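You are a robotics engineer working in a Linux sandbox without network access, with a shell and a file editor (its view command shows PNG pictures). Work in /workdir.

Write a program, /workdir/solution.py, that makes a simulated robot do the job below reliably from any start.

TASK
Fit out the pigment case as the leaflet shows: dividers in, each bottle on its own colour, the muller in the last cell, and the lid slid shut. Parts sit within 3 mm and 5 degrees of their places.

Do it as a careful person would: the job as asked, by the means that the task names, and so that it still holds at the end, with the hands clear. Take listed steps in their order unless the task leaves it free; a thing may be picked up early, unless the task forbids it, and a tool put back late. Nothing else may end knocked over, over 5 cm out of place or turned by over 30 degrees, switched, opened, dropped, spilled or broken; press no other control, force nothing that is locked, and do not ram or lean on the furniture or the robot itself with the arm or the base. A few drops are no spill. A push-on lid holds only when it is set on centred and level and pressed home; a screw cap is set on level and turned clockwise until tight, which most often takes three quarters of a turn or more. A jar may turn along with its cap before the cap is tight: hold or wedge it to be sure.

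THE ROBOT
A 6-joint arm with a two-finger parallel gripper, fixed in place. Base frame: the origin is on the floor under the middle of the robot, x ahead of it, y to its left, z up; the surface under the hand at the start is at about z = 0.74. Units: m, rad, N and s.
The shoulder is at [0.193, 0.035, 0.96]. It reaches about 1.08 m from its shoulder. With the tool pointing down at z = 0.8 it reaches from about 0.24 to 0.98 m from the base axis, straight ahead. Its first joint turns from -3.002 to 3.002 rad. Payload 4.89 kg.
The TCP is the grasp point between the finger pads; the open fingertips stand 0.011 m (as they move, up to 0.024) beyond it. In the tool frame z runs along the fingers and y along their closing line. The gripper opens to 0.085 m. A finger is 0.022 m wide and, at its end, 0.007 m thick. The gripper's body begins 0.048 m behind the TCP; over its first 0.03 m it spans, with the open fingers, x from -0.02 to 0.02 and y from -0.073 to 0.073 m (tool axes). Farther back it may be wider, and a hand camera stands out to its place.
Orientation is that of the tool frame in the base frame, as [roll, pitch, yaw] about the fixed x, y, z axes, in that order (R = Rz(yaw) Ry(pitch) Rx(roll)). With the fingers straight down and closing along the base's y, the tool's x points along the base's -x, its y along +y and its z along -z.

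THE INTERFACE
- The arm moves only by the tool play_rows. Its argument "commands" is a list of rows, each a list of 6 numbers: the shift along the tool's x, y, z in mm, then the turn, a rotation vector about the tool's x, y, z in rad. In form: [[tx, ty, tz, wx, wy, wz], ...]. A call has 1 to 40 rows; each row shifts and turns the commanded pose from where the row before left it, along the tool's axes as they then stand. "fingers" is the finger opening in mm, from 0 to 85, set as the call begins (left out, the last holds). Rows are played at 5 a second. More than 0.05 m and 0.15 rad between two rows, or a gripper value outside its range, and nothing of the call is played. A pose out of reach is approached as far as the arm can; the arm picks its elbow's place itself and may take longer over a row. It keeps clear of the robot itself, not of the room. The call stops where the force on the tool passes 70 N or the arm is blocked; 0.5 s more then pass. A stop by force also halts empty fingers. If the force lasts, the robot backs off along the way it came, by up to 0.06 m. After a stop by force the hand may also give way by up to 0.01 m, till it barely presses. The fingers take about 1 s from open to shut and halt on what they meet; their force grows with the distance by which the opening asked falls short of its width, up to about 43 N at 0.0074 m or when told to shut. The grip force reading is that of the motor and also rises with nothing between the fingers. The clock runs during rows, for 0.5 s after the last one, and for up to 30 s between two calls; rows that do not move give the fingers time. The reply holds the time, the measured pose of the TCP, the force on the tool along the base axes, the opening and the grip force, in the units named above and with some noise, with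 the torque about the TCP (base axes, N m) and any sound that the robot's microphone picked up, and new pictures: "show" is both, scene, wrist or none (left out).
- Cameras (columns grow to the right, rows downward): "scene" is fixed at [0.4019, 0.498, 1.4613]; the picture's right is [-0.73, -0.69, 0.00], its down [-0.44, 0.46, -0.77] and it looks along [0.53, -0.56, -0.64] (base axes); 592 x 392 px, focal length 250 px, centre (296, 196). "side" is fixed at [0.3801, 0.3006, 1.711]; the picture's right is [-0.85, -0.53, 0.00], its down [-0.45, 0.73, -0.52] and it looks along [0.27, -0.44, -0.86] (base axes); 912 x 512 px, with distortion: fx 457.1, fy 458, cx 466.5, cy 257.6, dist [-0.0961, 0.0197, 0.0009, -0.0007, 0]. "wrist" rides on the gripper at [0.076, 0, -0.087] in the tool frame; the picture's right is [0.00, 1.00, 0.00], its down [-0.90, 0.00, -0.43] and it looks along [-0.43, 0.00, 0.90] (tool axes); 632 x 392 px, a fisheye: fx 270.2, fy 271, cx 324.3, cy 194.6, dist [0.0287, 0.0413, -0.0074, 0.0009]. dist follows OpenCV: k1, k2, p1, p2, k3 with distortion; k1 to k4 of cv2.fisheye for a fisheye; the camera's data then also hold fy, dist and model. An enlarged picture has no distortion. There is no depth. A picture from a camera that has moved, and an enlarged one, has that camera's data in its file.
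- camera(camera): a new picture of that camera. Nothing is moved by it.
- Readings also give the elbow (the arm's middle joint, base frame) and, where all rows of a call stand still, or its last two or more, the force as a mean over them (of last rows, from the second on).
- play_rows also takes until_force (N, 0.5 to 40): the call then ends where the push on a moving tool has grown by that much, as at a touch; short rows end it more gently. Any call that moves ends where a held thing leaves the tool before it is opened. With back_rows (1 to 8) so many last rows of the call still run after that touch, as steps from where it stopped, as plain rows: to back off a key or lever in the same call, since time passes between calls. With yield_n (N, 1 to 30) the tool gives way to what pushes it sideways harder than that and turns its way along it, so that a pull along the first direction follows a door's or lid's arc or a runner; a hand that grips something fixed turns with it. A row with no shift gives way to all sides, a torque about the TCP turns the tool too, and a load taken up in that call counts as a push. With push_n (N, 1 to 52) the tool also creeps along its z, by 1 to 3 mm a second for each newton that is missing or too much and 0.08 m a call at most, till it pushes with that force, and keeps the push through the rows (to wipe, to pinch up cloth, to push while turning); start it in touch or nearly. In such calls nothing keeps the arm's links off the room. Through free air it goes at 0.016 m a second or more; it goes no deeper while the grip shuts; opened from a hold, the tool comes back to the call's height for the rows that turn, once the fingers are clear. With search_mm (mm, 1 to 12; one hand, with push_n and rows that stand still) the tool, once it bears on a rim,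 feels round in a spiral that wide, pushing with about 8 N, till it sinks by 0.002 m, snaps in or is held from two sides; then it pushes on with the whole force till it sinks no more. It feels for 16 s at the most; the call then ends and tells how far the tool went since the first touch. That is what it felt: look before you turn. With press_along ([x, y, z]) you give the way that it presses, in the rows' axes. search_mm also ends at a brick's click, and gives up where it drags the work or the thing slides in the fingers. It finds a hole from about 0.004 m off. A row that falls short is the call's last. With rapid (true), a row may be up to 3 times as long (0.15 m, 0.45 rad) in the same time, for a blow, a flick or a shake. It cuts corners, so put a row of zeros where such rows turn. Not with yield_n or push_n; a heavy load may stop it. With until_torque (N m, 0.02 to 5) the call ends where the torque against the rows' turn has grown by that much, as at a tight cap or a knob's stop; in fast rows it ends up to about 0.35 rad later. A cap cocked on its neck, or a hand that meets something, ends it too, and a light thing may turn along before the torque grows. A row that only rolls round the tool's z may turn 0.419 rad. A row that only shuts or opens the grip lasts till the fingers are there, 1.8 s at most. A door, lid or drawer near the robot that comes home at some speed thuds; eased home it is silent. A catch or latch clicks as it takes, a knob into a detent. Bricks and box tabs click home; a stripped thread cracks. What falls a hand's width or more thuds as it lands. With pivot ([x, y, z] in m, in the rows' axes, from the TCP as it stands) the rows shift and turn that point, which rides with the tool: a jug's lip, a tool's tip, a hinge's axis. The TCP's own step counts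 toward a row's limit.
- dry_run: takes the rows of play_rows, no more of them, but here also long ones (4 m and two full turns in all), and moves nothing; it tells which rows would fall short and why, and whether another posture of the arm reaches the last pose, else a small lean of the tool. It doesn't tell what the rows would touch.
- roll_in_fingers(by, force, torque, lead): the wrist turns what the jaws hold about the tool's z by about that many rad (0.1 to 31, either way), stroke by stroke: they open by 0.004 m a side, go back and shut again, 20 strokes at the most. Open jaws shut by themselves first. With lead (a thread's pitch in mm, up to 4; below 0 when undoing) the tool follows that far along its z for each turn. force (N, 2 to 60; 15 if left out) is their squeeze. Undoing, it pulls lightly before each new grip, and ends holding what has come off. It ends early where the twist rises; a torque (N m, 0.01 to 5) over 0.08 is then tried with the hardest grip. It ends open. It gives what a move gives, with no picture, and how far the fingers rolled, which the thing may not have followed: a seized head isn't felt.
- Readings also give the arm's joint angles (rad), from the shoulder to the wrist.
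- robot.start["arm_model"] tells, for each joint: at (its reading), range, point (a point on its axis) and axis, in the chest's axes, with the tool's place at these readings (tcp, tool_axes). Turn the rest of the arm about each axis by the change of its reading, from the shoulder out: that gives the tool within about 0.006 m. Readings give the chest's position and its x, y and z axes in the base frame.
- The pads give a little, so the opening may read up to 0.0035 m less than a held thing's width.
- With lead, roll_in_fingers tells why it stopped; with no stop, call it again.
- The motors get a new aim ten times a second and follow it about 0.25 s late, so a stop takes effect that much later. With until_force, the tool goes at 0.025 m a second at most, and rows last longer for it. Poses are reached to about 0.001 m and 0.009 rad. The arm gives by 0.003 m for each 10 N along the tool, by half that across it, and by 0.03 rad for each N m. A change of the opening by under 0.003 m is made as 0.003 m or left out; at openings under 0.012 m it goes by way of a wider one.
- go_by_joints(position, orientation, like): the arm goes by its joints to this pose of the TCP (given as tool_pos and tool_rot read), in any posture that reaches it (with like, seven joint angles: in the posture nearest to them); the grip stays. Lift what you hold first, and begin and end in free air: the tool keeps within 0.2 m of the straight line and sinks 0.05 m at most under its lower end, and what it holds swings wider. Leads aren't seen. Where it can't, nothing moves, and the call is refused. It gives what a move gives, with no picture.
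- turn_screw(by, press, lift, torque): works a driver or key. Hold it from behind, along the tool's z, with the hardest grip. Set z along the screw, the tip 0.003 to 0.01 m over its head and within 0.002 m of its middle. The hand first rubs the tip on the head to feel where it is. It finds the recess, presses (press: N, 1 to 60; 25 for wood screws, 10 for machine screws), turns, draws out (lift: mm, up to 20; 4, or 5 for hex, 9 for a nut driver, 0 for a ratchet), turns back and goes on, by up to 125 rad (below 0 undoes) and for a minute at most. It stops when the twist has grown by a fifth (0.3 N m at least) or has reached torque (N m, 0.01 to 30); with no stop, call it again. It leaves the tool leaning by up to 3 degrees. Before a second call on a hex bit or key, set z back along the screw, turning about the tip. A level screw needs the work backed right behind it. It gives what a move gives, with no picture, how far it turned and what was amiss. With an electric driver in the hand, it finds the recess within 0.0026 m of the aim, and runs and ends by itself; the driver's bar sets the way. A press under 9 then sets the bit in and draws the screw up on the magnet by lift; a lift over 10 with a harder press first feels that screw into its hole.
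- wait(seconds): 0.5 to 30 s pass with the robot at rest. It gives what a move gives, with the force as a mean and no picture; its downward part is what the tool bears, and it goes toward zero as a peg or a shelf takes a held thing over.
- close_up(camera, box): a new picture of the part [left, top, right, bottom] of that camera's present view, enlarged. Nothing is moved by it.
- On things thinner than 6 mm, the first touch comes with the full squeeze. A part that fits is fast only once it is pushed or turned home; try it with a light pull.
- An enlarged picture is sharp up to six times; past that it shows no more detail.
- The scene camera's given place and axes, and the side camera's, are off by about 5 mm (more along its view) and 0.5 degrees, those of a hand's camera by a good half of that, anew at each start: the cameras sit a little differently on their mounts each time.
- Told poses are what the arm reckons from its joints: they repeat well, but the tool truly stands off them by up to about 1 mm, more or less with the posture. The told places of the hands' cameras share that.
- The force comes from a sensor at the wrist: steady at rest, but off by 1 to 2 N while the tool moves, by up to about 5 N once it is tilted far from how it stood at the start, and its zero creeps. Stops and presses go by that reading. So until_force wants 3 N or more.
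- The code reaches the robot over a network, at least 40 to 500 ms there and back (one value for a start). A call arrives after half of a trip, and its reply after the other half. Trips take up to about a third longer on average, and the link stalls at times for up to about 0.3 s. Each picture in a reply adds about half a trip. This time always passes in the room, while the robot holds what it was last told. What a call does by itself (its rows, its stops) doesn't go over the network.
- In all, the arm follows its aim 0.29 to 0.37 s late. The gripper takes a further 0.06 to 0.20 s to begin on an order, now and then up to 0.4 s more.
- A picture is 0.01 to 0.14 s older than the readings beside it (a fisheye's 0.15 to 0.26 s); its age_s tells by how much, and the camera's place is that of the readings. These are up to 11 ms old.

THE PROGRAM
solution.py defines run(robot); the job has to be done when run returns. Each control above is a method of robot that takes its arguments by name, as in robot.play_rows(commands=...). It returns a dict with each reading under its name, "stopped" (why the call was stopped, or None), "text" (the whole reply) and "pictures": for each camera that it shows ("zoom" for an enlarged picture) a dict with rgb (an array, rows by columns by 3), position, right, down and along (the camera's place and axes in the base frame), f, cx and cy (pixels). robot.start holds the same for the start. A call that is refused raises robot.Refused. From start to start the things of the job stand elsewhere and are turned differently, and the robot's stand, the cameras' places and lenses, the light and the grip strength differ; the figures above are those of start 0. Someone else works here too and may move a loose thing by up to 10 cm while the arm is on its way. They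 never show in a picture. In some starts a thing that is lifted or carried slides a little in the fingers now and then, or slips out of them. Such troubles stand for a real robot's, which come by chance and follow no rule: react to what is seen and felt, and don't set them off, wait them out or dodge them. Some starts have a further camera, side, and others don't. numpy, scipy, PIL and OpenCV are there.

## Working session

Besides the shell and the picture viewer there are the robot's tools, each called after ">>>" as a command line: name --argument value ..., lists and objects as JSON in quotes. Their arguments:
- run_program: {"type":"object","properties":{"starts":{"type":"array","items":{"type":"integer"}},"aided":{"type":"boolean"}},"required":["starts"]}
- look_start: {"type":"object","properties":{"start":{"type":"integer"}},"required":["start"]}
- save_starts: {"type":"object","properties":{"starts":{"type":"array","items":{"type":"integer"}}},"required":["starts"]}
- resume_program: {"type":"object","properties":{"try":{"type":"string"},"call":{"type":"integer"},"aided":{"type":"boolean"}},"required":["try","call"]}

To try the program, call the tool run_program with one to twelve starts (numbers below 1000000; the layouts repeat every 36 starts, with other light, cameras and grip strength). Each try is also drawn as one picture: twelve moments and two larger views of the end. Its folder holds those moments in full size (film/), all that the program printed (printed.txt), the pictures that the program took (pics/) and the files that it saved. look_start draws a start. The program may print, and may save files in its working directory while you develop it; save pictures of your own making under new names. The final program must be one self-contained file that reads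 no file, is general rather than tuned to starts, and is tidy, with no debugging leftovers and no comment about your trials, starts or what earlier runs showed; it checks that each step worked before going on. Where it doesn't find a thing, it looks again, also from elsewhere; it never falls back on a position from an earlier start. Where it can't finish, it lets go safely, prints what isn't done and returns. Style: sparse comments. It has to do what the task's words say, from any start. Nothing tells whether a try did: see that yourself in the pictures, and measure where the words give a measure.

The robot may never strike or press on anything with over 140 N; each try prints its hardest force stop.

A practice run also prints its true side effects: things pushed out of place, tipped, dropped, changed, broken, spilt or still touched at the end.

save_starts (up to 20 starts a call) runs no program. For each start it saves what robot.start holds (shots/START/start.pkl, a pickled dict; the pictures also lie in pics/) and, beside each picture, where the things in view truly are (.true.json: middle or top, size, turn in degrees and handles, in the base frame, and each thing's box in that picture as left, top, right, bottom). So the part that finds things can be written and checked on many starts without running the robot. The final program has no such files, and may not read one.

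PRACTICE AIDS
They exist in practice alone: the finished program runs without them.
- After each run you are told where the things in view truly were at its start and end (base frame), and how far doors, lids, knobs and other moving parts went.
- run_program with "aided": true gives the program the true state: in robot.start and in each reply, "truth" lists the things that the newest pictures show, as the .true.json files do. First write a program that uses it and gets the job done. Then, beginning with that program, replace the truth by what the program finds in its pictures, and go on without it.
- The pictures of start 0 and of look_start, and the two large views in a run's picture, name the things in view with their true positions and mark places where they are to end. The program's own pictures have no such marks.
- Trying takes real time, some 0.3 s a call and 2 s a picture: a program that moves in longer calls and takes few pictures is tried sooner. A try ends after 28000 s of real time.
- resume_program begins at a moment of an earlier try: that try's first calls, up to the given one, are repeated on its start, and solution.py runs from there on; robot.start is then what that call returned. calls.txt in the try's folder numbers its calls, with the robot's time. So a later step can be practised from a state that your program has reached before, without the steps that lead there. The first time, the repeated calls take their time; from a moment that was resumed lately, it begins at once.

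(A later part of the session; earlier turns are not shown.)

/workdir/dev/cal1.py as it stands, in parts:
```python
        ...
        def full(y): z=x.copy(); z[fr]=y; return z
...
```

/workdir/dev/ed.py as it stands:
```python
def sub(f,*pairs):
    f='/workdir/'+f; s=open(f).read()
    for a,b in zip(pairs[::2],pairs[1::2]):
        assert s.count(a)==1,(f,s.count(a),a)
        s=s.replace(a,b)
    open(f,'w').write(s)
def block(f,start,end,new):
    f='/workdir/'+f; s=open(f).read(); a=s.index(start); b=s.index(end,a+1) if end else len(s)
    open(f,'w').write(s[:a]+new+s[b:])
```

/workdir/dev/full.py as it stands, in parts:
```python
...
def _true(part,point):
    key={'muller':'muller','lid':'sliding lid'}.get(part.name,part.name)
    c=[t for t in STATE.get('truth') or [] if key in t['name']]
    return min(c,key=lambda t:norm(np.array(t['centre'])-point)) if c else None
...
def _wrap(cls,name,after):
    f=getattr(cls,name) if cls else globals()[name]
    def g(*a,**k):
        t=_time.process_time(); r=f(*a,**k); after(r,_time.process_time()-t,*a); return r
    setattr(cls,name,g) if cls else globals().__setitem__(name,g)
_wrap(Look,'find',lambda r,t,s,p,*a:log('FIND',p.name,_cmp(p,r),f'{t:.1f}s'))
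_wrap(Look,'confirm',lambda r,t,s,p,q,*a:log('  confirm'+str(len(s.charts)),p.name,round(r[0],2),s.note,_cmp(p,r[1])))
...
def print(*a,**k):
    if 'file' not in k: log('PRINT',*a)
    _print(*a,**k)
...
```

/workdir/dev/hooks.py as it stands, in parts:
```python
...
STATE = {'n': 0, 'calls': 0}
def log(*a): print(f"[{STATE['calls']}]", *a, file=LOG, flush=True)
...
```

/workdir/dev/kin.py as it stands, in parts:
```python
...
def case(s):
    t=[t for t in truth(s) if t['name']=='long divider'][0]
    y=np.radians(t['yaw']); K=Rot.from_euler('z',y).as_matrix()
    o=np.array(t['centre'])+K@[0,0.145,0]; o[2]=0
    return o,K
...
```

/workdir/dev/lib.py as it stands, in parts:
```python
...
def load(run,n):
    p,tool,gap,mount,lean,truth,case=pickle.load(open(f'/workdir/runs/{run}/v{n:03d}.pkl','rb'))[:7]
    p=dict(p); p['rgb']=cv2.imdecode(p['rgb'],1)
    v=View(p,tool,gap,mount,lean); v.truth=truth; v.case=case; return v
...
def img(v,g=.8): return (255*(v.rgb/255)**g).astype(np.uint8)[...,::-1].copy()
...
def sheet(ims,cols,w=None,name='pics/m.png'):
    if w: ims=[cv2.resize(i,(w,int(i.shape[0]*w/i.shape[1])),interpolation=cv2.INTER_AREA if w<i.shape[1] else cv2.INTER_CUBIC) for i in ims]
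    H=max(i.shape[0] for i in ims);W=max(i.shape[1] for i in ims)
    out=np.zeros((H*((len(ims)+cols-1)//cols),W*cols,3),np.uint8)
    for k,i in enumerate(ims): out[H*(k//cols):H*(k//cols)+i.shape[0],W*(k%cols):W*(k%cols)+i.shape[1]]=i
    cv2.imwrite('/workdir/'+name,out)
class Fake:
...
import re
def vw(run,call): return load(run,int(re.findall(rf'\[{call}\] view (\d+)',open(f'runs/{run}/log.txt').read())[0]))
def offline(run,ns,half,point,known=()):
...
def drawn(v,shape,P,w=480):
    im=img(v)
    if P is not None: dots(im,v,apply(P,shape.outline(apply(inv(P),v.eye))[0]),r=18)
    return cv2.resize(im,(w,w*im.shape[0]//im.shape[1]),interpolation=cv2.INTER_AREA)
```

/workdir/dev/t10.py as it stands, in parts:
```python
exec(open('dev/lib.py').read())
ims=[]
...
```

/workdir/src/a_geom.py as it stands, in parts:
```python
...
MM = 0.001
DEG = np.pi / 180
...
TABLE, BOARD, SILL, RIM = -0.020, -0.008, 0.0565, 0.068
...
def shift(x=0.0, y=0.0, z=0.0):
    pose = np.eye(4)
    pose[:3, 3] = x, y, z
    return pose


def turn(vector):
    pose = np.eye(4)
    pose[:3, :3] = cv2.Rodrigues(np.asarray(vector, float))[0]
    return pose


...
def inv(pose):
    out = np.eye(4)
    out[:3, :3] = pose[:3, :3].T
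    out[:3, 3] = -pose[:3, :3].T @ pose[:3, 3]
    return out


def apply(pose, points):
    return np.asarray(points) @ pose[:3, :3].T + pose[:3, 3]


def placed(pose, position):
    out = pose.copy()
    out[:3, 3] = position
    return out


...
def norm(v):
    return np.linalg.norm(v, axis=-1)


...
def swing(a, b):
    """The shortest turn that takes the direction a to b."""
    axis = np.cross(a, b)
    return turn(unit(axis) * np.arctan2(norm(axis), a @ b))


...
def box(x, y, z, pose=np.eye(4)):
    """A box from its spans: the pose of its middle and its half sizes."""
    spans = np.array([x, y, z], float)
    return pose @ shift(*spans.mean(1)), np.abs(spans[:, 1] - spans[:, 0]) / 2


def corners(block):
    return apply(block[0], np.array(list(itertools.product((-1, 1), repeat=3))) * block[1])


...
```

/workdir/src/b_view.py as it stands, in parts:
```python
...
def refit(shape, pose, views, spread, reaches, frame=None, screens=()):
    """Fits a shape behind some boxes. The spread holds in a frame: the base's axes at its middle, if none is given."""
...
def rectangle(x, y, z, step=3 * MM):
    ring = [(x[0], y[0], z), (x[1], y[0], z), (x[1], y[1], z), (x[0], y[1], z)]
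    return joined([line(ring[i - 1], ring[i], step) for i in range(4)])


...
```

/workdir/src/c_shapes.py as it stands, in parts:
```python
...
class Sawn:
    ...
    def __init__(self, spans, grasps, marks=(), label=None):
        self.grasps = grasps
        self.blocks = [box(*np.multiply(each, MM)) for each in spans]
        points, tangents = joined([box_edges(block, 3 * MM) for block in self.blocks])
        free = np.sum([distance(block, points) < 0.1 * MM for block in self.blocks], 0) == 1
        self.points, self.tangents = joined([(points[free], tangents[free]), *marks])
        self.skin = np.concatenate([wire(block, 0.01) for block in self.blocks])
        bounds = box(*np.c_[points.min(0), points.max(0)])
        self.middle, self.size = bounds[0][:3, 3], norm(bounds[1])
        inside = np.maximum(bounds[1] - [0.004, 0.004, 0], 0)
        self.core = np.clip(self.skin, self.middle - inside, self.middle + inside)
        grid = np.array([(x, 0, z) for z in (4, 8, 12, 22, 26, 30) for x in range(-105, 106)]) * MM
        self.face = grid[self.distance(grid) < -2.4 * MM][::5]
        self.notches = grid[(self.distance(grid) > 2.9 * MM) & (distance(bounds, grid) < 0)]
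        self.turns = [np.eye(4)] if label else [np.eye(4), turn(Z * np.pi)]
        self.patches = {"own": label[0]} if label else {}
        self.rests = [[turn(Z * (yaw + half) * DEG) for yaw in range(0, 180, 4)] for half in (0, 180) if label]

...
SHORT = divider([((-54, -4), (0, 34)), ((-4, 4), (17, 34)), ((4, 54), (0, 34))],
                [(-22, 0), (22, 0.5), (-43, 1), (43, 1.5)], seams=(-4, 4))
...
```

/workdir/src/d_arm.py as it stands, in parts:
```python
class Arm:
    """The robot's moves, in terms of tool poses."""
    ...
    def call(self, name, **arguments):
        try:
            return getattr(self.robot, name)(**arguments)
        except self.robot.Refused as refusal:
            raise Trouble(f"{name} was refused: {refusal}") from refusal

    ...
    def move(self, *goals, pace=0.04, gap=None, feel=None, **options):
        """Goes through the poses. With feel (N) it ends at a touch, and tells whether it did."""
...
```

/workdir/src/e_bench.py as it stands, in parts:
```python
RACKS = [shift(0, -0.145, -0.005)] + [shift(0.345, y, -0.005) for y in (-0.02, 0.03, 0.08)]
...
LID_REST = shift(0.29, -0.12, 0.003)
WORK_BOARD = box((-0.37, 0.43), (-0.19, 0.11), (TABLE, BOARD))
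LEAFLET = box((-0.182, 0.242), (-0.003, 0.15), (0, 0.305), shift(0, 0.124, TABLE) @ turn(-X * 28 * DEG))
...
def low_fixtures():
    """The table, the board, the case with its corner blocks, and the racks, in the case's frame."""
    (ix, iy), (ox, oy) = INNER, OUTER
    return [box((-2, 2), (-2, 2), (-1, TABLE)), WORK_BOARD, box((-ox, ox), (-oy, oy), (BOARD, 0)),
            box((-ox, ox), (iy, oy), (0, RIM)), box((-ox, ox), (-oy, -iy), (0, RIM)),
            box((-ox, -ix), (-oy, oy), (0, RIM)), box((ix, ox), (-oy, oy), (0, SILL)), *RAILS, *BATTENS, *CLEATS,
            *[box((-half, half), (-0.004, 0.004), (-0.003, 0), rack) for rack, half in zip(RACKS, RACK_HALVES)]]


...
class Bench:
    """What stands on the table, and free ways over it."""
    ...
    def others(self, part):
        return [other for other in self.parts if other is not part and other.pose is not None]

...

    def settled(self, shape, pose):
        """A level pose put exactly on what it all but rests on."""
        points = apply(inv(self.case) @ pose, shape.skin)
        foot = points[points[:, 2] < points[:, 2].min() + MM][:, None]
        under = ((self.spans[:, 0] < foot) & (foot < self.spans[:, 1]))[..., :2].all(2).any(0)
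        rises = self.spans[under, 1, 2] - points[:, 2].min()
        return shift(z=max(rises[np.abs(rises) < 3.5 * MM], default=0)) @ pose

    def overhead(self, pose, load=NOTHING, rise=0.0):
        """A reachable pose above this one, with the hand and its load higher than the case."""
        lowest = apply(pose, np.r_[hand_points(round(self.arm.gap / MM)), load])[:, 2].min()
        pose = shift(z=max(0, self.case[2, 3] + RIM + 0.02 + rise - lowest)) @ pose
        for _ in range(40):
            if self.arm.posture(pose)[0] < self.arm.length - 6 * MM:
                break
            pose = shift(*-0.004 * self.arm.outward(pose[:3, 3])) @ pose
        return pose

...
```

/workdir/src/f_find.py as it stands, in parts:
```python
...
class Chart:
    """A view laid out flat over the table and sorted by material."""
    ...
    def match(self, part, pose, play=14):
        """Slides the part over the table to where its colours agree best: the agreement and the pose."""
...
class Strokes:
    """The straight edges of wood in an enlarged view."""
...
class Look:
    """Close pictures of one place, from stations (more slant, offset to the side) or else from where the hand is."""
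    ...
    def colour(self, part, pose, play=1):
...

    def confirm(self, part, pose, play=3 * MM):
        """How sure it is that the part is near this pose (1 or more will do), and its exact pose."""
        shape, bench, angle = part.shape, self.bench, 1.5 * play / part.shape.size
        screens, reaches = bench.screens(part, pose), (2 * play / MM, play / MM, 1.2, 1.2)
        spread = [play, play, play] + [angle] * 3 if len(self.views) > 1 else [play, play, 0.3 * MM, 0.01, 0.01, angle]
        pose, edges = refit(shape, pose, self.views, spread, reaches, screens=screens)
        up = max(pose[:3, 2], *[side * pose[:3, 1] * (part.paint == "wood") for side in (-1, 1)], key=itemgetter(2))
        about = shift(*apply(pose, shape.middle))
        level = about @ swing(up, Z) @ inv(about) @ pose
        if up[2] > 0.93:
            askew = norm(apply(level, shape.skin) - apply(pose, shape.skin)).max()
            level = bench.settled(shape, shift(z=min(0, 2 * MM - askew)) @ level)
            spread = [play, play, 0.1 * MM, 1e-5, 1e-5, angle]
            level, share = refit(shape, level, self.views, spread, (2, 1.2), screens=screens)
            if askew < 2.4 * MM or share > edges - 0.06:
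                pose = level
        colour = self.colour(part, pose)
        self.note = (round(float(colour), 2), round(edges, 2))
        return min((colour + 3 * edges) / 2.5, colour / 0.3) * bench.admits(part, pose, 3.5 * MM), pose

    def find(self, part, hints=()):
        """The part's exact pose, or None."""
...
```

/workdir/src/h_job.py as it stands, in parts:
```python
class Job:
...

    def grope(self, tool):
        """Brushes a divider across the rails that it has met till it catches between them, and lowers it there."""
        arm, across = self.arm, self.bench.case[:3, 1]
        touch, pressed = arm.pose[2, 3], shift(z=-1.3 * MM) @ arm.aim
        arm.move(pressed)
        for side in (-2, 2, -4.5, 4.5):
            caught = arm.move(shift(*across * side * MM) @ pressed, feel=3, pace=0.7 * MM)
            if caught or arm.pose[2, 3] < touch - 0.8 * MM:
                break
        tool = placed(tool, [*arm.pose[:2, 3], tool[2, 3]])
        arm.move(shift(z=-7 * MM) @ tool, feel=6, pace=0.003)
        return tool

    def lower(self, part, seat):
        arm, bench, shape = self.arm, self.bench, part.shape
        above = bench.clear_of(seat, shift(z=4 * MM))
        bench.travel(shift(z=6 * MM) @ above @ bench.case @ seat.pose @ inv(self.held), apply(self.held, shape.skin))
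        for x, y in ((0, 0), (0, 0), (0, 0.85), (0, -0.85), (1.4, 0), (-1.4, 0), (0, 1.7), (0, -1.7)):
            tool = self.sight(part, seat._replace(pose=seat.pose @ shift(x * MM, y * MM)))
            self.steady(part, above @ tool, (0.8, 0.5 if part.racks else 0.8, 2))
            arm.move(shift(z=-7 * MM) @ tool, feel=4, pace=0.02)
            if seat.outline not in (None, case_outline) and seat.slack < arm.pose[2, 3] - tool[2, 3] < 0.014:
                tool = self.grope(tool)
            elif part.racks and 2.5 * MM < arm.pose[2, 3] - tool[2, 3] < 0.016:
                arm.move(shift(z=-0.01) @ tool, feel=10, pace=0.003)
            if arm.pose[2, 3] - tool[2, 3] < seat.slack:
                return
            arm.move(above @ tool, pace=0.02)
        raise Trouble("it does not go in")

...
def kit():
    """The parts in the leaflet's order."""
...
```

```bash
cd /workdir && cat > dev/sh.py <<'E'
# sh.py RUN:call[:k] ... -> sheet of the k last views up to that call
exec(open('dev/lib.py').read())
ims=[]
for a in sys.argv[2:]:
    run,call,*k=a.split(':'); k=int(k[0]) if k else 1
    run=glob.glob(f'runs/{run.replace("_","_start")}')[0][5:]
    ns=[int(n) for c,n in re.findall(r'\[(\d+)\] view (\d+)',open(f'runs/{run}/log.txt').read()) if int(c)<=int(call)][-k:]
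    print(a,ns)
    ims+=[img(load(run,n)) for n in ns]
c=int(sys.argv[1]); sheet(ims,c,1200//c)
E
python3 dev/sh.py 3 025_83:138:3 025_100:468:3 025_105:291:1 025_107:256:1 025_107:435:1; awk -F'[][]' '$2>=291 && $2<=296' runs/025_start105/log.txt | cut -c1-330 | tail -9;  awk -F'[][]' '$2>=138 && $2<=138' runs/025_start83/log.txt | cut -c1-200
```

```text
025_83:138:3 [52, 53, 54]
025_100:468:3 [132, 133, 134]
025_105:291:1 [94]
025_107:256:1 [87]
025_107:435:1 [139]
[291]   confirm3 short divider 0.0 (0.0, 0.62) at [322.8  78.3  51.1] tilt 31.1 ERR [-2.6 21.2 39.7] ttilt 0
[291]   confirm3 short divider 0.0 (0.0, 0.64) at [322.8  78.3  51.1] tilt 148.9 ERR [-2.5 21.2 39.6] ttilt 0
[291] FIND short divider at [304.4  50.6   3.9] tilt 57.7 ERR [-1.2 -1.3  2.5] ttilt 57 1.2s
[291] PLAN drag [270.   36.3  37.4] [-60.  -0.   0.] 11 0.2s
[292]    . play_rows 19 {'fingers': 0.0} [0.8347, -0.3908, 0.818] F [-0.15, -0.06, 0.95] T [0.03, -0.04, -0.01] g 0.0 31.2 
[293]    . play_rows 13 {'until_force': 3.5} [0.8349, -0.3909, 0.7972] F [-0.3, -0.2, 0.7] T [0.01, -0.06, -0.01] g 0.0 31.1 ['stopped in row 10: the force on the tool']
[294]    . play_rows 23 {'push_n': 4.5, 'press_along': [-0.00028350386921274274, -2.1598504223930393e-05, 0.9999999595795296], 'until_force': 7} [0.8347, -0.3312, 0.7771] F [-0.71, -1.65, 3.61] T [0.0, -0.04, -0.04] g 0.0 31.5 
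[295]    . play_rows 6 {} [0.8349, -0.3305, 0.8052] F [-0.31, 0.28, 0.39] T [-0.04, -0.05, 0.0] g 0.0 31.0 
[296]    . play_rows 8 {} [0.8347, -0.3303, 0.87] F [-0.2, 0.5, 0.46] T [-0.1, -0.05, -0.01] g 0.0 31.7 
[138] view 54
[138]   confirm3 short divider 0.0 (0.65, 0.41) at [64.3 20.8 13.5] tilt 3.2 ERR [ 19.4 -22.9 -40.7] ttilt 59
[138]   confirm3 short divider 0.76 (0.29, 0.54) at [ 6.7 46.6 17.7] tilt 21.1 ERR [ 78.4  -0.5 -36.5] ttilt 59
[138]   confirm3 short divider 0.73 (0.3, 0.51) at [ 6.6 46.6 17.7] tilt 158.9 ERR [ 78.5  -0.5 -36.5] ttilt 59
[138]   confirm3 short divider 0.7 (0.26, 0.5) at [10.1 46.6 17.7] tilt 21.1 ERR [ 75.9  -3.  -36.5] ttilt 59
[138]   confirm3 short divider 0.69 (0.27, 0.49) at [ 7.1 46.6 17.7] tilt 158.9 ERR [ 78.   -0.8 -36.5] ttilt 59
[138]   confirm3 short divider 0.77 (0.3, 0.54) at [-3.9 46.7 17.6] tilt 21.1 ERR [ 85.9   6.9 -36.6] ttilt 59
[138]   confirm3 short divider 0.76 (0.29, 0.54) at [-3.9 46.7 17.6] tilt 158.9 ERR [ 85.9   6.9 -36.5] ttilt 59
[138]   confirm3 short divider 0.76 (0.29, 0.53) at [ 1.9 46.6 17.7] tilt 21.1 ERR [ 81.7   2.8 -36.5] ttilt 59
[138]   confirm3 short divider 0.76 (0.27, 0.54) at [ 2.  46.7 17.6] tilt 158.9 ERR [ 81.7   2.8 -36.5] ttilt 59
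[138] FIND short divider None 1.3s
```

View /workdir/pics/m.png

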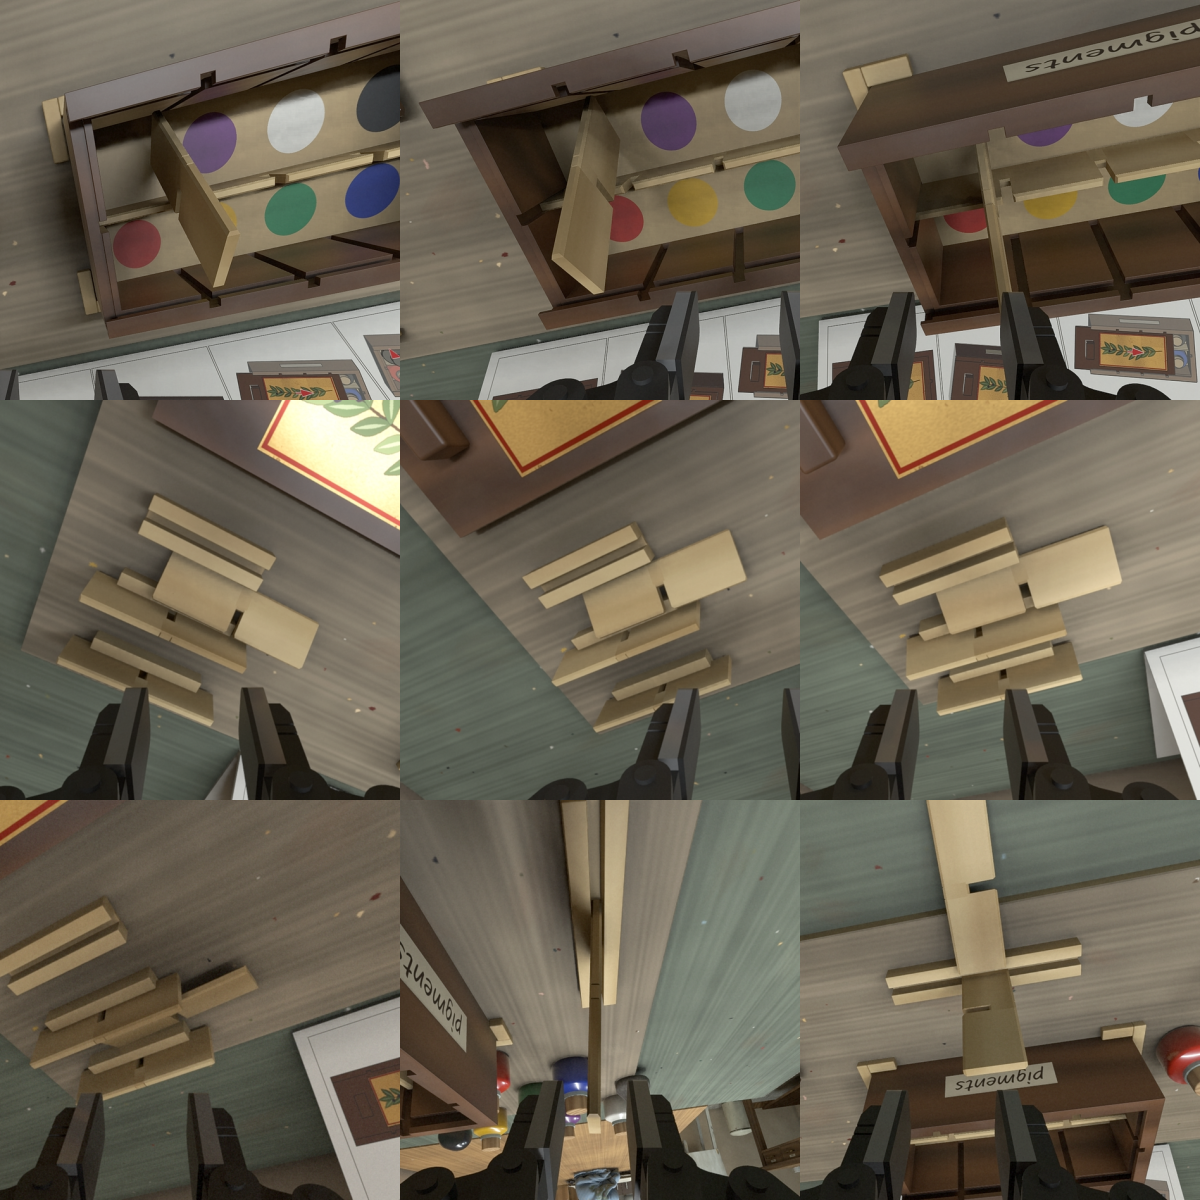

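```bash
cd /workdir && cat > dev/rg.sh <<'E'
#!/bin/bash
# rg.sh RUN_START from to [exclude]
awk -F'[][]' -v a=$2 -v b=$3 '$2>=a && $2<=b' /workdir/runs/${1/_/_start}/log.txt | grep -v -E "${4:-confirm3|\] view}" | sed -e "s/play_rows//; s/'until_force'/uf/; s/'fingers'/f/; s/\['stopped in row \([0-9]*\): the force on the tool *'\]/STOP\1/; s/'press_along': \[[^]]*\],//; s/ T \[[^]]*\]//; s/  */ /g; s/short divider/sd/" | cut -c1-230
E
chmod +x dev/rg.sh; dev/rg.sh 025_100 470 475; echo; dev/rg.sh 025_100 655 700; dev/rg.sh 025_107 435 439
```

```text
[470] confirm1 sd 1.35 (0.97, 0.8) at [307.5 7.7 4.5] tilt 107.6 ERR [-1.4 -1. 2.1] ttilt 122
[471] . 8 {uf: 5} [0.8192, 0.3745, 0.8066] F [-1.51, -1.08, -0.36] g 0.0521 0.2 
[472] . 4 {uf: 5} [0.8297, 0.3719, 0.7898] F [-1.75, -1.12, -0.09] g 0.0521 0.1 
[473] . 4 {f: 0.0} [0.8297, 0.3716, 0.7893] F [-1.2, -0.16, 1.43] g 0.0 29.3 ['stopped in row 1: the held thing left the tool; the commanded pose is now the measured one']
[474] . 4 {f: 52.0} [0.8296, 0.3717, 0.7895] F [-1.64, -1.27, -0.23] g 0.0524 0.1 
[475] . 15 {} [0.8194, 0.3744, 0.8786] F [-1.61, -1.34, -0.65] g 0.0524 0.0 
[475] PRINT the grip missed

[655] . 3 {} [0.53, 0.4323, 0.8599] F [-1.36, -0.61, -2.19] g 0.034 36.8 
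[656] . 8 {uf: 4} [0.5297, 0.4323, 0.8524] F [-1.4, -0.8, -0.9] g 0.034 37.0 STOP4
[657] . 3 {} [0.5295, 0.4321, 0.8523] F [-1.41, -1.0, 0.52] g 0.034 36.8 
[658] . 5 {uf: 3} [0.5289, 0.4309, 0.8523] F [-0.6, -0.17, 0.68] g 0.034 37.4 
[659] . 8 {uf: 3} [0.5298, 0.4317, 0.8523] F [-1.1, -0.3, 1.0] g 0.034 36.5 STOP5
[660] . 8 {uf: 6} [0.5291, 0.4312, 0.8515] F [-1.2, -1.0, -2.9] g 0.034 36.7 STOP3
[661] . 3 {} [0.5295, 0.4314, 0.8603] F [-1.22, -0.81, -2.51] g 0.034 37.1 
[663] SIGHT sd slid [-2.5 -0. 0.3 -2. 44.1 2.8] case [0. 0. 0.] [0.81, 0.81, 0.86, 0.87] true [16.8 0.5 38. ] at [ -0.5 -145.4 69.1] tilt 90.1 ERR [-0.4 -0.4 1.7] ttilt 90
[664] . 3 {} [0.5293, 0.431, 0.8583] F [-1.44, -0.79, -1.85] g 0.034 36.9 
[665] . 8 {uf: 4} [0.5291, 0.4311, 0.8511] F [-1.0, -0.7, -1.2] g 0.034 36.8 STOP4
[666] . 3 {} [0.529, 0.431, 0.851] F [-1.45, -1.09, 0.57] g 0.034 36.8 
[667] . 5 {uf: 3} [0.5282, 0.4301, 0.8508] F [-1.36, 0.02, 2.25] g 0.034 37.0 
[668] . 8 {uf: 3} [0.5305, 0.4324, 0.8511] F [-2.17, -1.89, 3.27] g 0.034 37.1 STOP8
[669] . 8 {uf: 6} [0.5303, 0.4321, 0.8511] F [-1.3, -0.5, -1.2] g 0.034 37.2 STOP3
[670] . 3 {} [0.5301, 0.4318, 0.8579] F [-1.49, -0.69, -2.6] g 0.034 36.7 
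[672] SIGHT sd slid [ 0.6 0.1 -0.3 -0.5 4.2 0.1] case [0. 0. 0.] [0.81, 0.81, 0.87, 0.87] true [16.9 0.7 37.2] at [ -0.4 -144. 67.3] tilt 90.0 ERR [-0.4 -0.5 0.9] ttilt 90
[673] . 3 {} [0.5301, 0.4316, 0.858] F [-1.67, -0.59, -2.36] g 0.034 36.7 
[674] . 3 {} [0.53, 0.4322, 0.8614] F [-1.4, -0.68, -2.82] g 0.034 36.6 
[675] . 3 {} [0.5307, 0.4321, 0.8583] F [-1.3, -0.45, -2.11] g 0.034 36.7 
[676] . 3 {} [0.5307, 0.4324, 0.8612] F [-1.53, -0.65, -2.51] g 0.034 36.9 
[677] . 3 {} [0.5307, 0.4321, 0.858] F [-1.4, -0.76, -2.27] g 0.034 36.9 
[678] . 8 {uf: 4} [0.5306, 0.4323, 0.8509] F [-1.3, -0.7, -1.3] g 0.034 36.7 STOP4
[679] . 3 {} [0.5305, 0.4321, 0.8508] F [-1.47, -0.72, 0.35] g 0.034 36.9 
[680] . 5 {uf: 3} [0.5296, 0.4312, 0.8509] F [-1.33, 0.35, 3.26] g 0.034 36.8 STOP5
[681] . 8 {uf: 6} [0.5294, 0.4309, 0.8508] F [-1.3, -0.5, -1.4] g 0.034 36.6 STOP3
[682] . 3 {} [0.5295, 0.4309, 0.8579] F [-1.42, -0.67, -2.64] g 0.034 37.2 
[684] SIGHT sd slid [-0.3 -0.1 0.1 -0.6 1.6 1.5] case [0. 0. 0.] [0.79, 0.78, 0.82, 0.82] true [17. 0.2 37.4] at [ -0.2 -144.7 67.7] tilt 90.2 ERR [-0.7 -0.1 1.3] ttilt 90
[685] . 3 {} [0.5295, 0.4309, 0.8579] F [-1.41, -0.64, -2.64] g 0.034 36.8 
[686] . 8 {uf: 4} [0.529, 0.4305, 0.8507] F [-1.0, -0.4, -1.0] g 0.034 36.8 STOP4
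[687] . 3 {} [0.5289, 0.4304, 0.8506] F [-1.71, -0.63, 0.67] g 0.034 37.2 
[688] . 5 {uf: 3} [0.5279, 0.4292, 0.8506] F [-1.13, 0.08, 2.52] g 0.034 36.5 
[689] . 8 {uf: 3} [0.5305, 0.4323, 0.851] F [-2.02, -1.74, 3.57] g 0.034 36.6 
[690] . 12 {uf: 3} [0.5263, 0.4281, 0.8507] F [-1.5, 0.31, 0.45] g 0.034 37.0 
[691] . 15 {uf: 3} [0.5275, 0.429, 0.8508] F [-1.7, -0.6, 0.5] g 0.034 36.3 STOP6
[692] . 8 {uf: 6} [0.5272, 0.4287, 0.8507] F [-1.9, -0.7, -1.8] g 0.034 37.2 STOP3
[693] . 3 {} [0.5275, 0.4291, 0.8579] F [-1.51, -0.56, -2.6] g 0.034 37.5 
[695] SIGHT sd slid [ 1. -0.3 0.1 0.4 -32.3 1. ] case [0. 0. 0.] [0.83, 0.82, 0.82, 0.82] true [16.7 -0.4 37.9] at [ 0.2 -146.8 67.6] tilt 89.8 ERR [-0.9 0.1 1.2] ttilt 90
[696] . 3 {} [0.5294, 0.4312, 0.857] F [-1.57, -0.66, -2.69] g 0.034 36.4 
[697] . 3 {} [0.5293, 0.4323, 0.8604] F [-1.49, -0.81, -2.73] g 0.034 37.4 
[698] . 3 {} [0.5305, 0.4321, 0.8572] F [-1.64, -0.48, -2.07] g 0.034 37.1 
[699] . 3 {} [0.5294, 0.4322, 0.8601] F [-1.19, -0.78, -2.48] g 0.034 36.5 
[700] . 3 {} [0.5296, 0.4322, 0.8579] F [-1.51, -0.63, -2.29] g 0.034 36.7 
[435] FIND sd at [ -1. -205.7 -4.9] tilt 88.3 ERR [-0.8 0.1 -0.9] ttilt 90 1.2s
[435] PLAN sd w 0.034 cost 7.4 rel tilt 90 pick tilt 30 to [ -17. -145. 49.] 90 0.5s
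[436] . 13 {f: 52.0} [0.6853, -0.1184, 0.874] F [1.35, 1.07, 0.06] g 0.0519 0.1 
[437] confirm1 sd 1.44 (0.97, 0.88) at [ -0.6 -205.1 -4.6] tilt 88.5 ERR [-0.2 -0.3 -0.5] ttilt 90
[438] . 8 {uf: 5} [0.6869, -0.1183, 0.8187] F [1.4, 1.3, 1.3] g 0.0519 0.0 STOP5
[439] . 8 {} [0.6857, -0.1182, 0.8738] F [1.31, 0.84, -0.25] g 0.0519 0.0 
[439] PRINT the hand met something
```

```bash
cd /workdir && cat > dev/t11.py <<'E'
exec(open('dev/lib.py').read())
ims=[]
for run in ('025_start100','025_start105','025_start107'):
  txt=open(f'runs/{run}/log.txt').read(); last=0
  for m in re.finditer(r'\[(\d+)\] SIGHT short.* at \[([^\]]*)\] tilt (\S+)',txt):
    c=int(m[1])
    if abs(float(m[3])-90)>10 or abs(float(m[2].split()[1])+145)>8: continue
    again=c-last<25; last=c
    vs=[vw(run,c-1),vw(run,c)]; v=vs[1]; K=v.case
    mid=apply(K,np.array(m[2].split(),float)*MM)
    best=None
    for side,fl in itertools.product((-1,1),(0,1)):
        P=placed(K,mid)@turn(Y*side*90*DEG)@turn(Z*np.pi*fl)@shift(*-SHORT.middle)
        P,e=refit(SHORT,P,vs,[.001,.001,.001,.03,.02,.06],(4,2,1,.7,.7),placed(K,mid))
        if best is None or e>best[0]: best=(e,P)
    e,P=best; n=(inv(v.tool)@P)[:3,1]
    print('  ' if again else f'\n{run[-3:]} {c}',f'{np.arcsin(n[1]*np.sign(n[2]))/DEG:.1f}({e:.2f})',end='')
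    if c in (663,) : ims+=[drawn(x,SHORT,P,600) for x in vs]; print([ {k:t[k] for k in t if k not in('box','name')} for t in v.truth if 'short' in t['name']])
sheet(ims,2)
E
python3 dev/t11.py
```

```text
100 149 0.3(0.85)
100 205 -0.4(0.84)
100 264 -0.8(0.84)   0.3(0.83)   -0.8(0.85)   -2.0(0.86)   0.6(0.86)   -0.5(0.86)   -0.7(0.91)   -1.5(0.87)
100 423 -1.1(0.86)
100 543 -89.7(0.93)
100 652 0.0(0.82)   0.1(0.81)[{'centre': [0.95, 0.363, 0.772], 'size': [0.108, 0.005, 0.034], 'yaw': -45.0, 'tilt': 0, 'foot_top_z': [0.755, 0.789]}, {'centre': [0.917, 0.329, 0.772], 'size': [0.108, 0.005, 0.034], 'yaw': -45.0, 'tilt': 10, 'foot_top_z': [0.755, 0.789]}, {'centre': [0.547, 0.449, 0.827], 'size': [0.108, 0.005, 0.034], 'yaw': 68.0, 'tilt': 90, 'foot_top_z': [0.773, 0.881]}]
   0.1(0.82)   0.1(0.83)   0.1(0.82)   0.4(0.84)   0.3(0.84)   0.3(0.83)
100 775 -0.1(0.84)   0.0(0.85)   0.0(0.88)   0.2(0.84)   -0.0(0.84)   -0.1(0.82)   0.2(0.82)   0.1(0.82)
100 883 -0.2(0.87)   -0.1(0.87)   -0.0(0.87)   -0.3(0.88)
105 155 0.5(0.84)
105 251 0.4(0.82)
105 461 0.4(0.84)   0.1(0.91)
105 612 -0.0(0.81)
107 239 -0.5(0.84)
107 422 -89.3(0.92)
107 454 0.3(0.86)   0.5(0.86)   0.5(0.88)   1.4(0.88)
107 517 0.6(0.89)   -0.4(0.90)
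107 675 0.1(0.84)   0.3(0.83)   0.4(0.83)
107 773 0.1(0.90)   -0.0(0.90)   -0.2(0.88)   0.3(0.89)   -0.3(0.89)   -0.3(0.86)   -0.2(0.88)   -0.2(0.89)
107 882 -0.3(0.84)   0.7(0.88)   0.8(0.86)
107 1014 -0.1(0.91)
```

View /workdir/pics/m.png

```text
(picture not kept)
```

```bash
cd /workdir && python3 - <<'E'
exec(open('dev/ed.py').read())
block('src/h_job.py','    def grope(','    def lower(','''    def grope(self, tool, slack):
        """Taps a divider across the rails that it has met, till it goes between them."""
        arm, across = self.arm, self.bench.case[:3, 1]
        for side in (1, -1, 2, -2, 3, -3, 4, -4):
            aside = shift(*across * side * 0.9 * MM) @ tool
            arm.move(shift(z=4 * MM) @ arm.aim, shift(z=0.014) @ aside)
            arm.move(shift(z=-7 * MM) @ aside, feel=4, pace=0.02)
            if arm.pose[2, 3] - tool[2, 3] < slack:
                break

''')
sub('src/h_job.py','tool = self.grope(tool)','self.grope(tool, seat.slack)')
sub('src/e_bench.py','WORK_BOARD = box((-0.37, 0.43), (-0.19, 0.11), (TABLE, BOARD))','WORK_BOARD = box((-0.37, 0.43), (-0.19, 0.11), (-1, BOARD))',
'box((-ox, ox), (-oy, oy), (BOARD, 0)),','box((-ox, ox), (-oy, oy), (-1, 0)),')
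block('src/e_bench.py','    def settled(','    def overhead(','''    def rise(self, points, most):
        """How far the points must rise to lie on the fixtures under them, walls apart."""
        points = apply(inv(self.case), points)[:, None]
        rises = self.spans[:, 1, 2] - points[..., 2]
        under = ((self.spans[:, 0] < points) & (points < self.spans[:, 1]))[..., :2].all(2)
        return rises[under & (rises < most)].max(initial=-1)

    def settled(self, shape, pose):
        """A level pose put exactly on what it all but rests on."""
        points = apply(pose, shape.skin)
        rise = self.rise(points[points[:, 2] < points[:, 2].min() + MM], 3.5 * MM)
        return shift(z=rise * (rise > -3.5 * MM)) @ pose

    def propped(self, shape, pose):
        """A leaning divider rolled a little about its length, till it lies as low as it can."""
        trials = [pose @ shift(*shape.middle) @ turn(X * roll * DEG) @ shift(*-shape.middle) for roll in range(-18, 19)]
        trials = [shift(z=self.rise(apply(trial, shape.sides), 7 * MM)) @ trial for trial in trials]
        return min(trials, key=lambda trial: apply(trial, shape.middle)[2])

''')
sub('src/c_shapes.py','''        self.notches = grid[''','''        self.sides = np.concatenate([np.linspace(*pair, 18) for pair in zip(*(
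            rectangle(*corners(bounds)[[0, -1], :2].T, z, 0.005)[0] for z in (0, 0.034)))])
        self.notches = grid[''')
block('src/f_find.py','    def confirm(','        colour = self.colour(part, pose)','''    def confirm(self, part, pose, play=3 * MM):
        """How sure it is that the part is near this pose (1 or more will do), and its exact pose."""
        shape, bench, angle, stereo = part.shape, self.bench, 1.5 * play / part.shape.size, len(self.views) > 1
        screens, reaches = bench.screens(part, pose), (2 * play / MM, play / MM, 1.2, 1.2)
        spread = [play, play, play] + [angle] * 3 if stereo else [play, play, 0.3 * MM, 0.01, 0.01, angle]
        pose, edges = refit(shape, pose, self.views, spread, reaches, screens=screens)
        for rest in bench.rests(part, pose) if edges > 0.4 else []:
            slight = norm(apply(rest, shape.skin) - apply(pose, shape.skin) - (rest - pose)[:3] @ [*shape.middle, 1]).max() < 2.4 * MM
            spread = [play, play, 0.1 * MM, 1e-5, 1e-5, angle]
            rest, share = refit(shape, rest, self.views, spread, (2, 1.2), screens=screens)
            if slight or stereo and share > edges - 0.06:
                pose = rest
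                break
''')
E
cat > dev/t12.py <<'E'
# replays all wood finds of runs: t12.py RUNPREFIX
exec(open('dev/lib.py').read())
import pickle
def cases(pre):
  for f in sorted(glob.glob(f'runs/{pre}*/log.txt')):
    run=f.split('/')[1]; ns=[]; prev=None
    for l in open(f):
        m=re.match(r'\[(\d+)\] view (\d+)',l)
        if m: ns.append(int(m[2]))
        m=re.match(r'\[(\d+)\] FIND (short|long)',l)
        if m: yield run,int(m[1]),ns[-3:],m[2]
E
echo
```

```text
(no output)
```

```bash
cd /workdir && python3 - <<'E'
exec(open('dev/ed.py').read())
block('src/f_find.py','        for rest in bench.rests(','            spread = [play, play, 0.1','''        for rest, slight in bench.rests(part, pose) if edges > 0.4 else []:
''')
sub('src/e_bench.py','    def overhead(','''    def rests(self, part, pose):
        """Poses near this one in which the part would lie still, and whether they differ only slightly."""
        shape, wood = part.shape, part.paint == "wood"
        up = max(pose[:3, 2], *[side * pose[:3, 1] * wood for side in (-1, 1)], key=itemgetter(2))
        about = shift(*apply(pose, shape.middle))
        level = about @ swing(up, Z) @ inv(about) @ pose
        askew = norm(apply(level, shape.skin) - apply(pose, shape.skin)).max()
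        if up[2] > 0.93:
            yield self.settled(shape, shift(z=min(0, 2 * MM - askew)) @ level), askew < 2.4 * MM
        if wood and abs(pose[2, 1]) > 0.5:
            yield self.propped(shape, pose), False

    def overhead(''')
sub('dev/full.py',"_wrap(Look,'find',","""_find0=Look.find
def _find1(s,p,hints=()):
    b=s.bench
    pickle.dump(dict(ns=[v.n for v in s.views],point=s.point,half=len(s.charts[0].seen)*Chart.STEP/2,i=b.parts.index(p),hints=hints,poses=[q.pose for q in b.parts],case=b.case,light=(b.cast,b.table_tint,b.light),balked=b.balked),open(f"f{STATE['calls']:04d}_{b.parts.index(p)}.pkl",'wb'))
    return _find0(s,p,hints)
Look.find=_find1
_wrap(Look,'find',""")
E
cat >> dev/lib.py <<'E'
def replay(f):
    d=pickle.load(open(f,'rb')); run=f.split('/')[-2]
    b=Bench(Arm(Fake(int(run.split('start')[1])%36)),d['case']); b.cast,b.table_tint,b.light=d['light']; b.parts=kit(); b.balked=d['balked']
    for p,P in zip(b.parts,d['poses']): p.pose=P
    L=Look.__new__(Look); L.bench=b; L.point=d['point']; L.views=[load(run,n) for n in d['ns']]; L.charts=[Chart(b,v,L.point,d['half']) for v in L.views]
    return L,b,b.parts[d['i']],d['hints']
def versus(L,p,P):
    key={'lid':'sliding lid'}.get(p.name,p.name); m=L.point if P is None else apply(P,p.shape.middle)
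    c=[t for t in L.views[-1].truth or [] if key in t['name'] and all(o.shape is not p.shape or norm(o.middle-t['centre'])>.006 for o in L.bench.others(p))]
    if not c: return None,None,None
    t=min(c,key=lambda t:norm(m-t['centre']))
    return t,(m-t['centre'])*1000,None if P is None else np.arccos(np.clip(P[2,2],-1,1))/DEG-t['tilt']
E
cat > dev/t10.py <<'E'
exec(open('dev/lib.py').read())
ims=[]
K3=[(0,None),(2,RACKS[2]),(3,RACKS[3])]
for run,n,pt in [('024_start107',278,(17,-85)),('024_start105',85,(-40,-28)),('024_start105',88,(-26,-25)),('024_start107',53,(275,20)),('024_start107',56,(275,20)),('024_start107',59,(267,20)),('024_start107',76,(264,8)),('025_start100',132,(308,8)),('025_start105',92,(304,51)),('025_start83',52,(80,0))]:
    L,b=offline(run,[n,n+1,n+2],0.12,(pt[0]*MM,pt[1]*MM,0),K3)
    p=b.parts[1]; t0=time.time()
    P=L.find(p); t,e,a=versus(L,p,P)
    print(run,n,t['tilt'],e,a,round(time.time()-t0,1))
    if P is None:
        for v in L.views:
            s=Strokes(b,v); im=img(v); im[s.maps.max(0)>.9]=(255,0,255); im[v.free==0]//=2; ims.append(im)
if ims: sheet(ims,3,400)
E
python3 dev/t10.py
```

```text
024_start107 278 90 [-0.53  0.28  0.45] -1.6514347720431033e-06 1.5
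024_start105 85 90 [-0.07  0.13  1.19] 2.5874868470054935e-08 1.2
024_start105 88 90 [ 0.83 -1.59 -1.33] None 0.3
024_start107 53 44 [-0.79 -0.6   1.72] -6.745829217912707 1.4
024_start107 56 44 [-0.4   0.16  0.6 ] 3.3802051004828897 1.4
024_start107 59 56 [-1.17  0.46  1.97] 13.893680827307335 1.5
024_start107 76 74 [-0.86 -0.18  1.3 ] 2.622344633805156 1.5
025_start100 132 122 [-0.78 -1.11  2.06] -14.18157929824092 1.3
025_start105 92 57 [-1.22 -1.36  2.31] -0.33532582434926184 1.4
025_start83 52 59 [ -6.47 -19.33 -54.19] None 1.2
```

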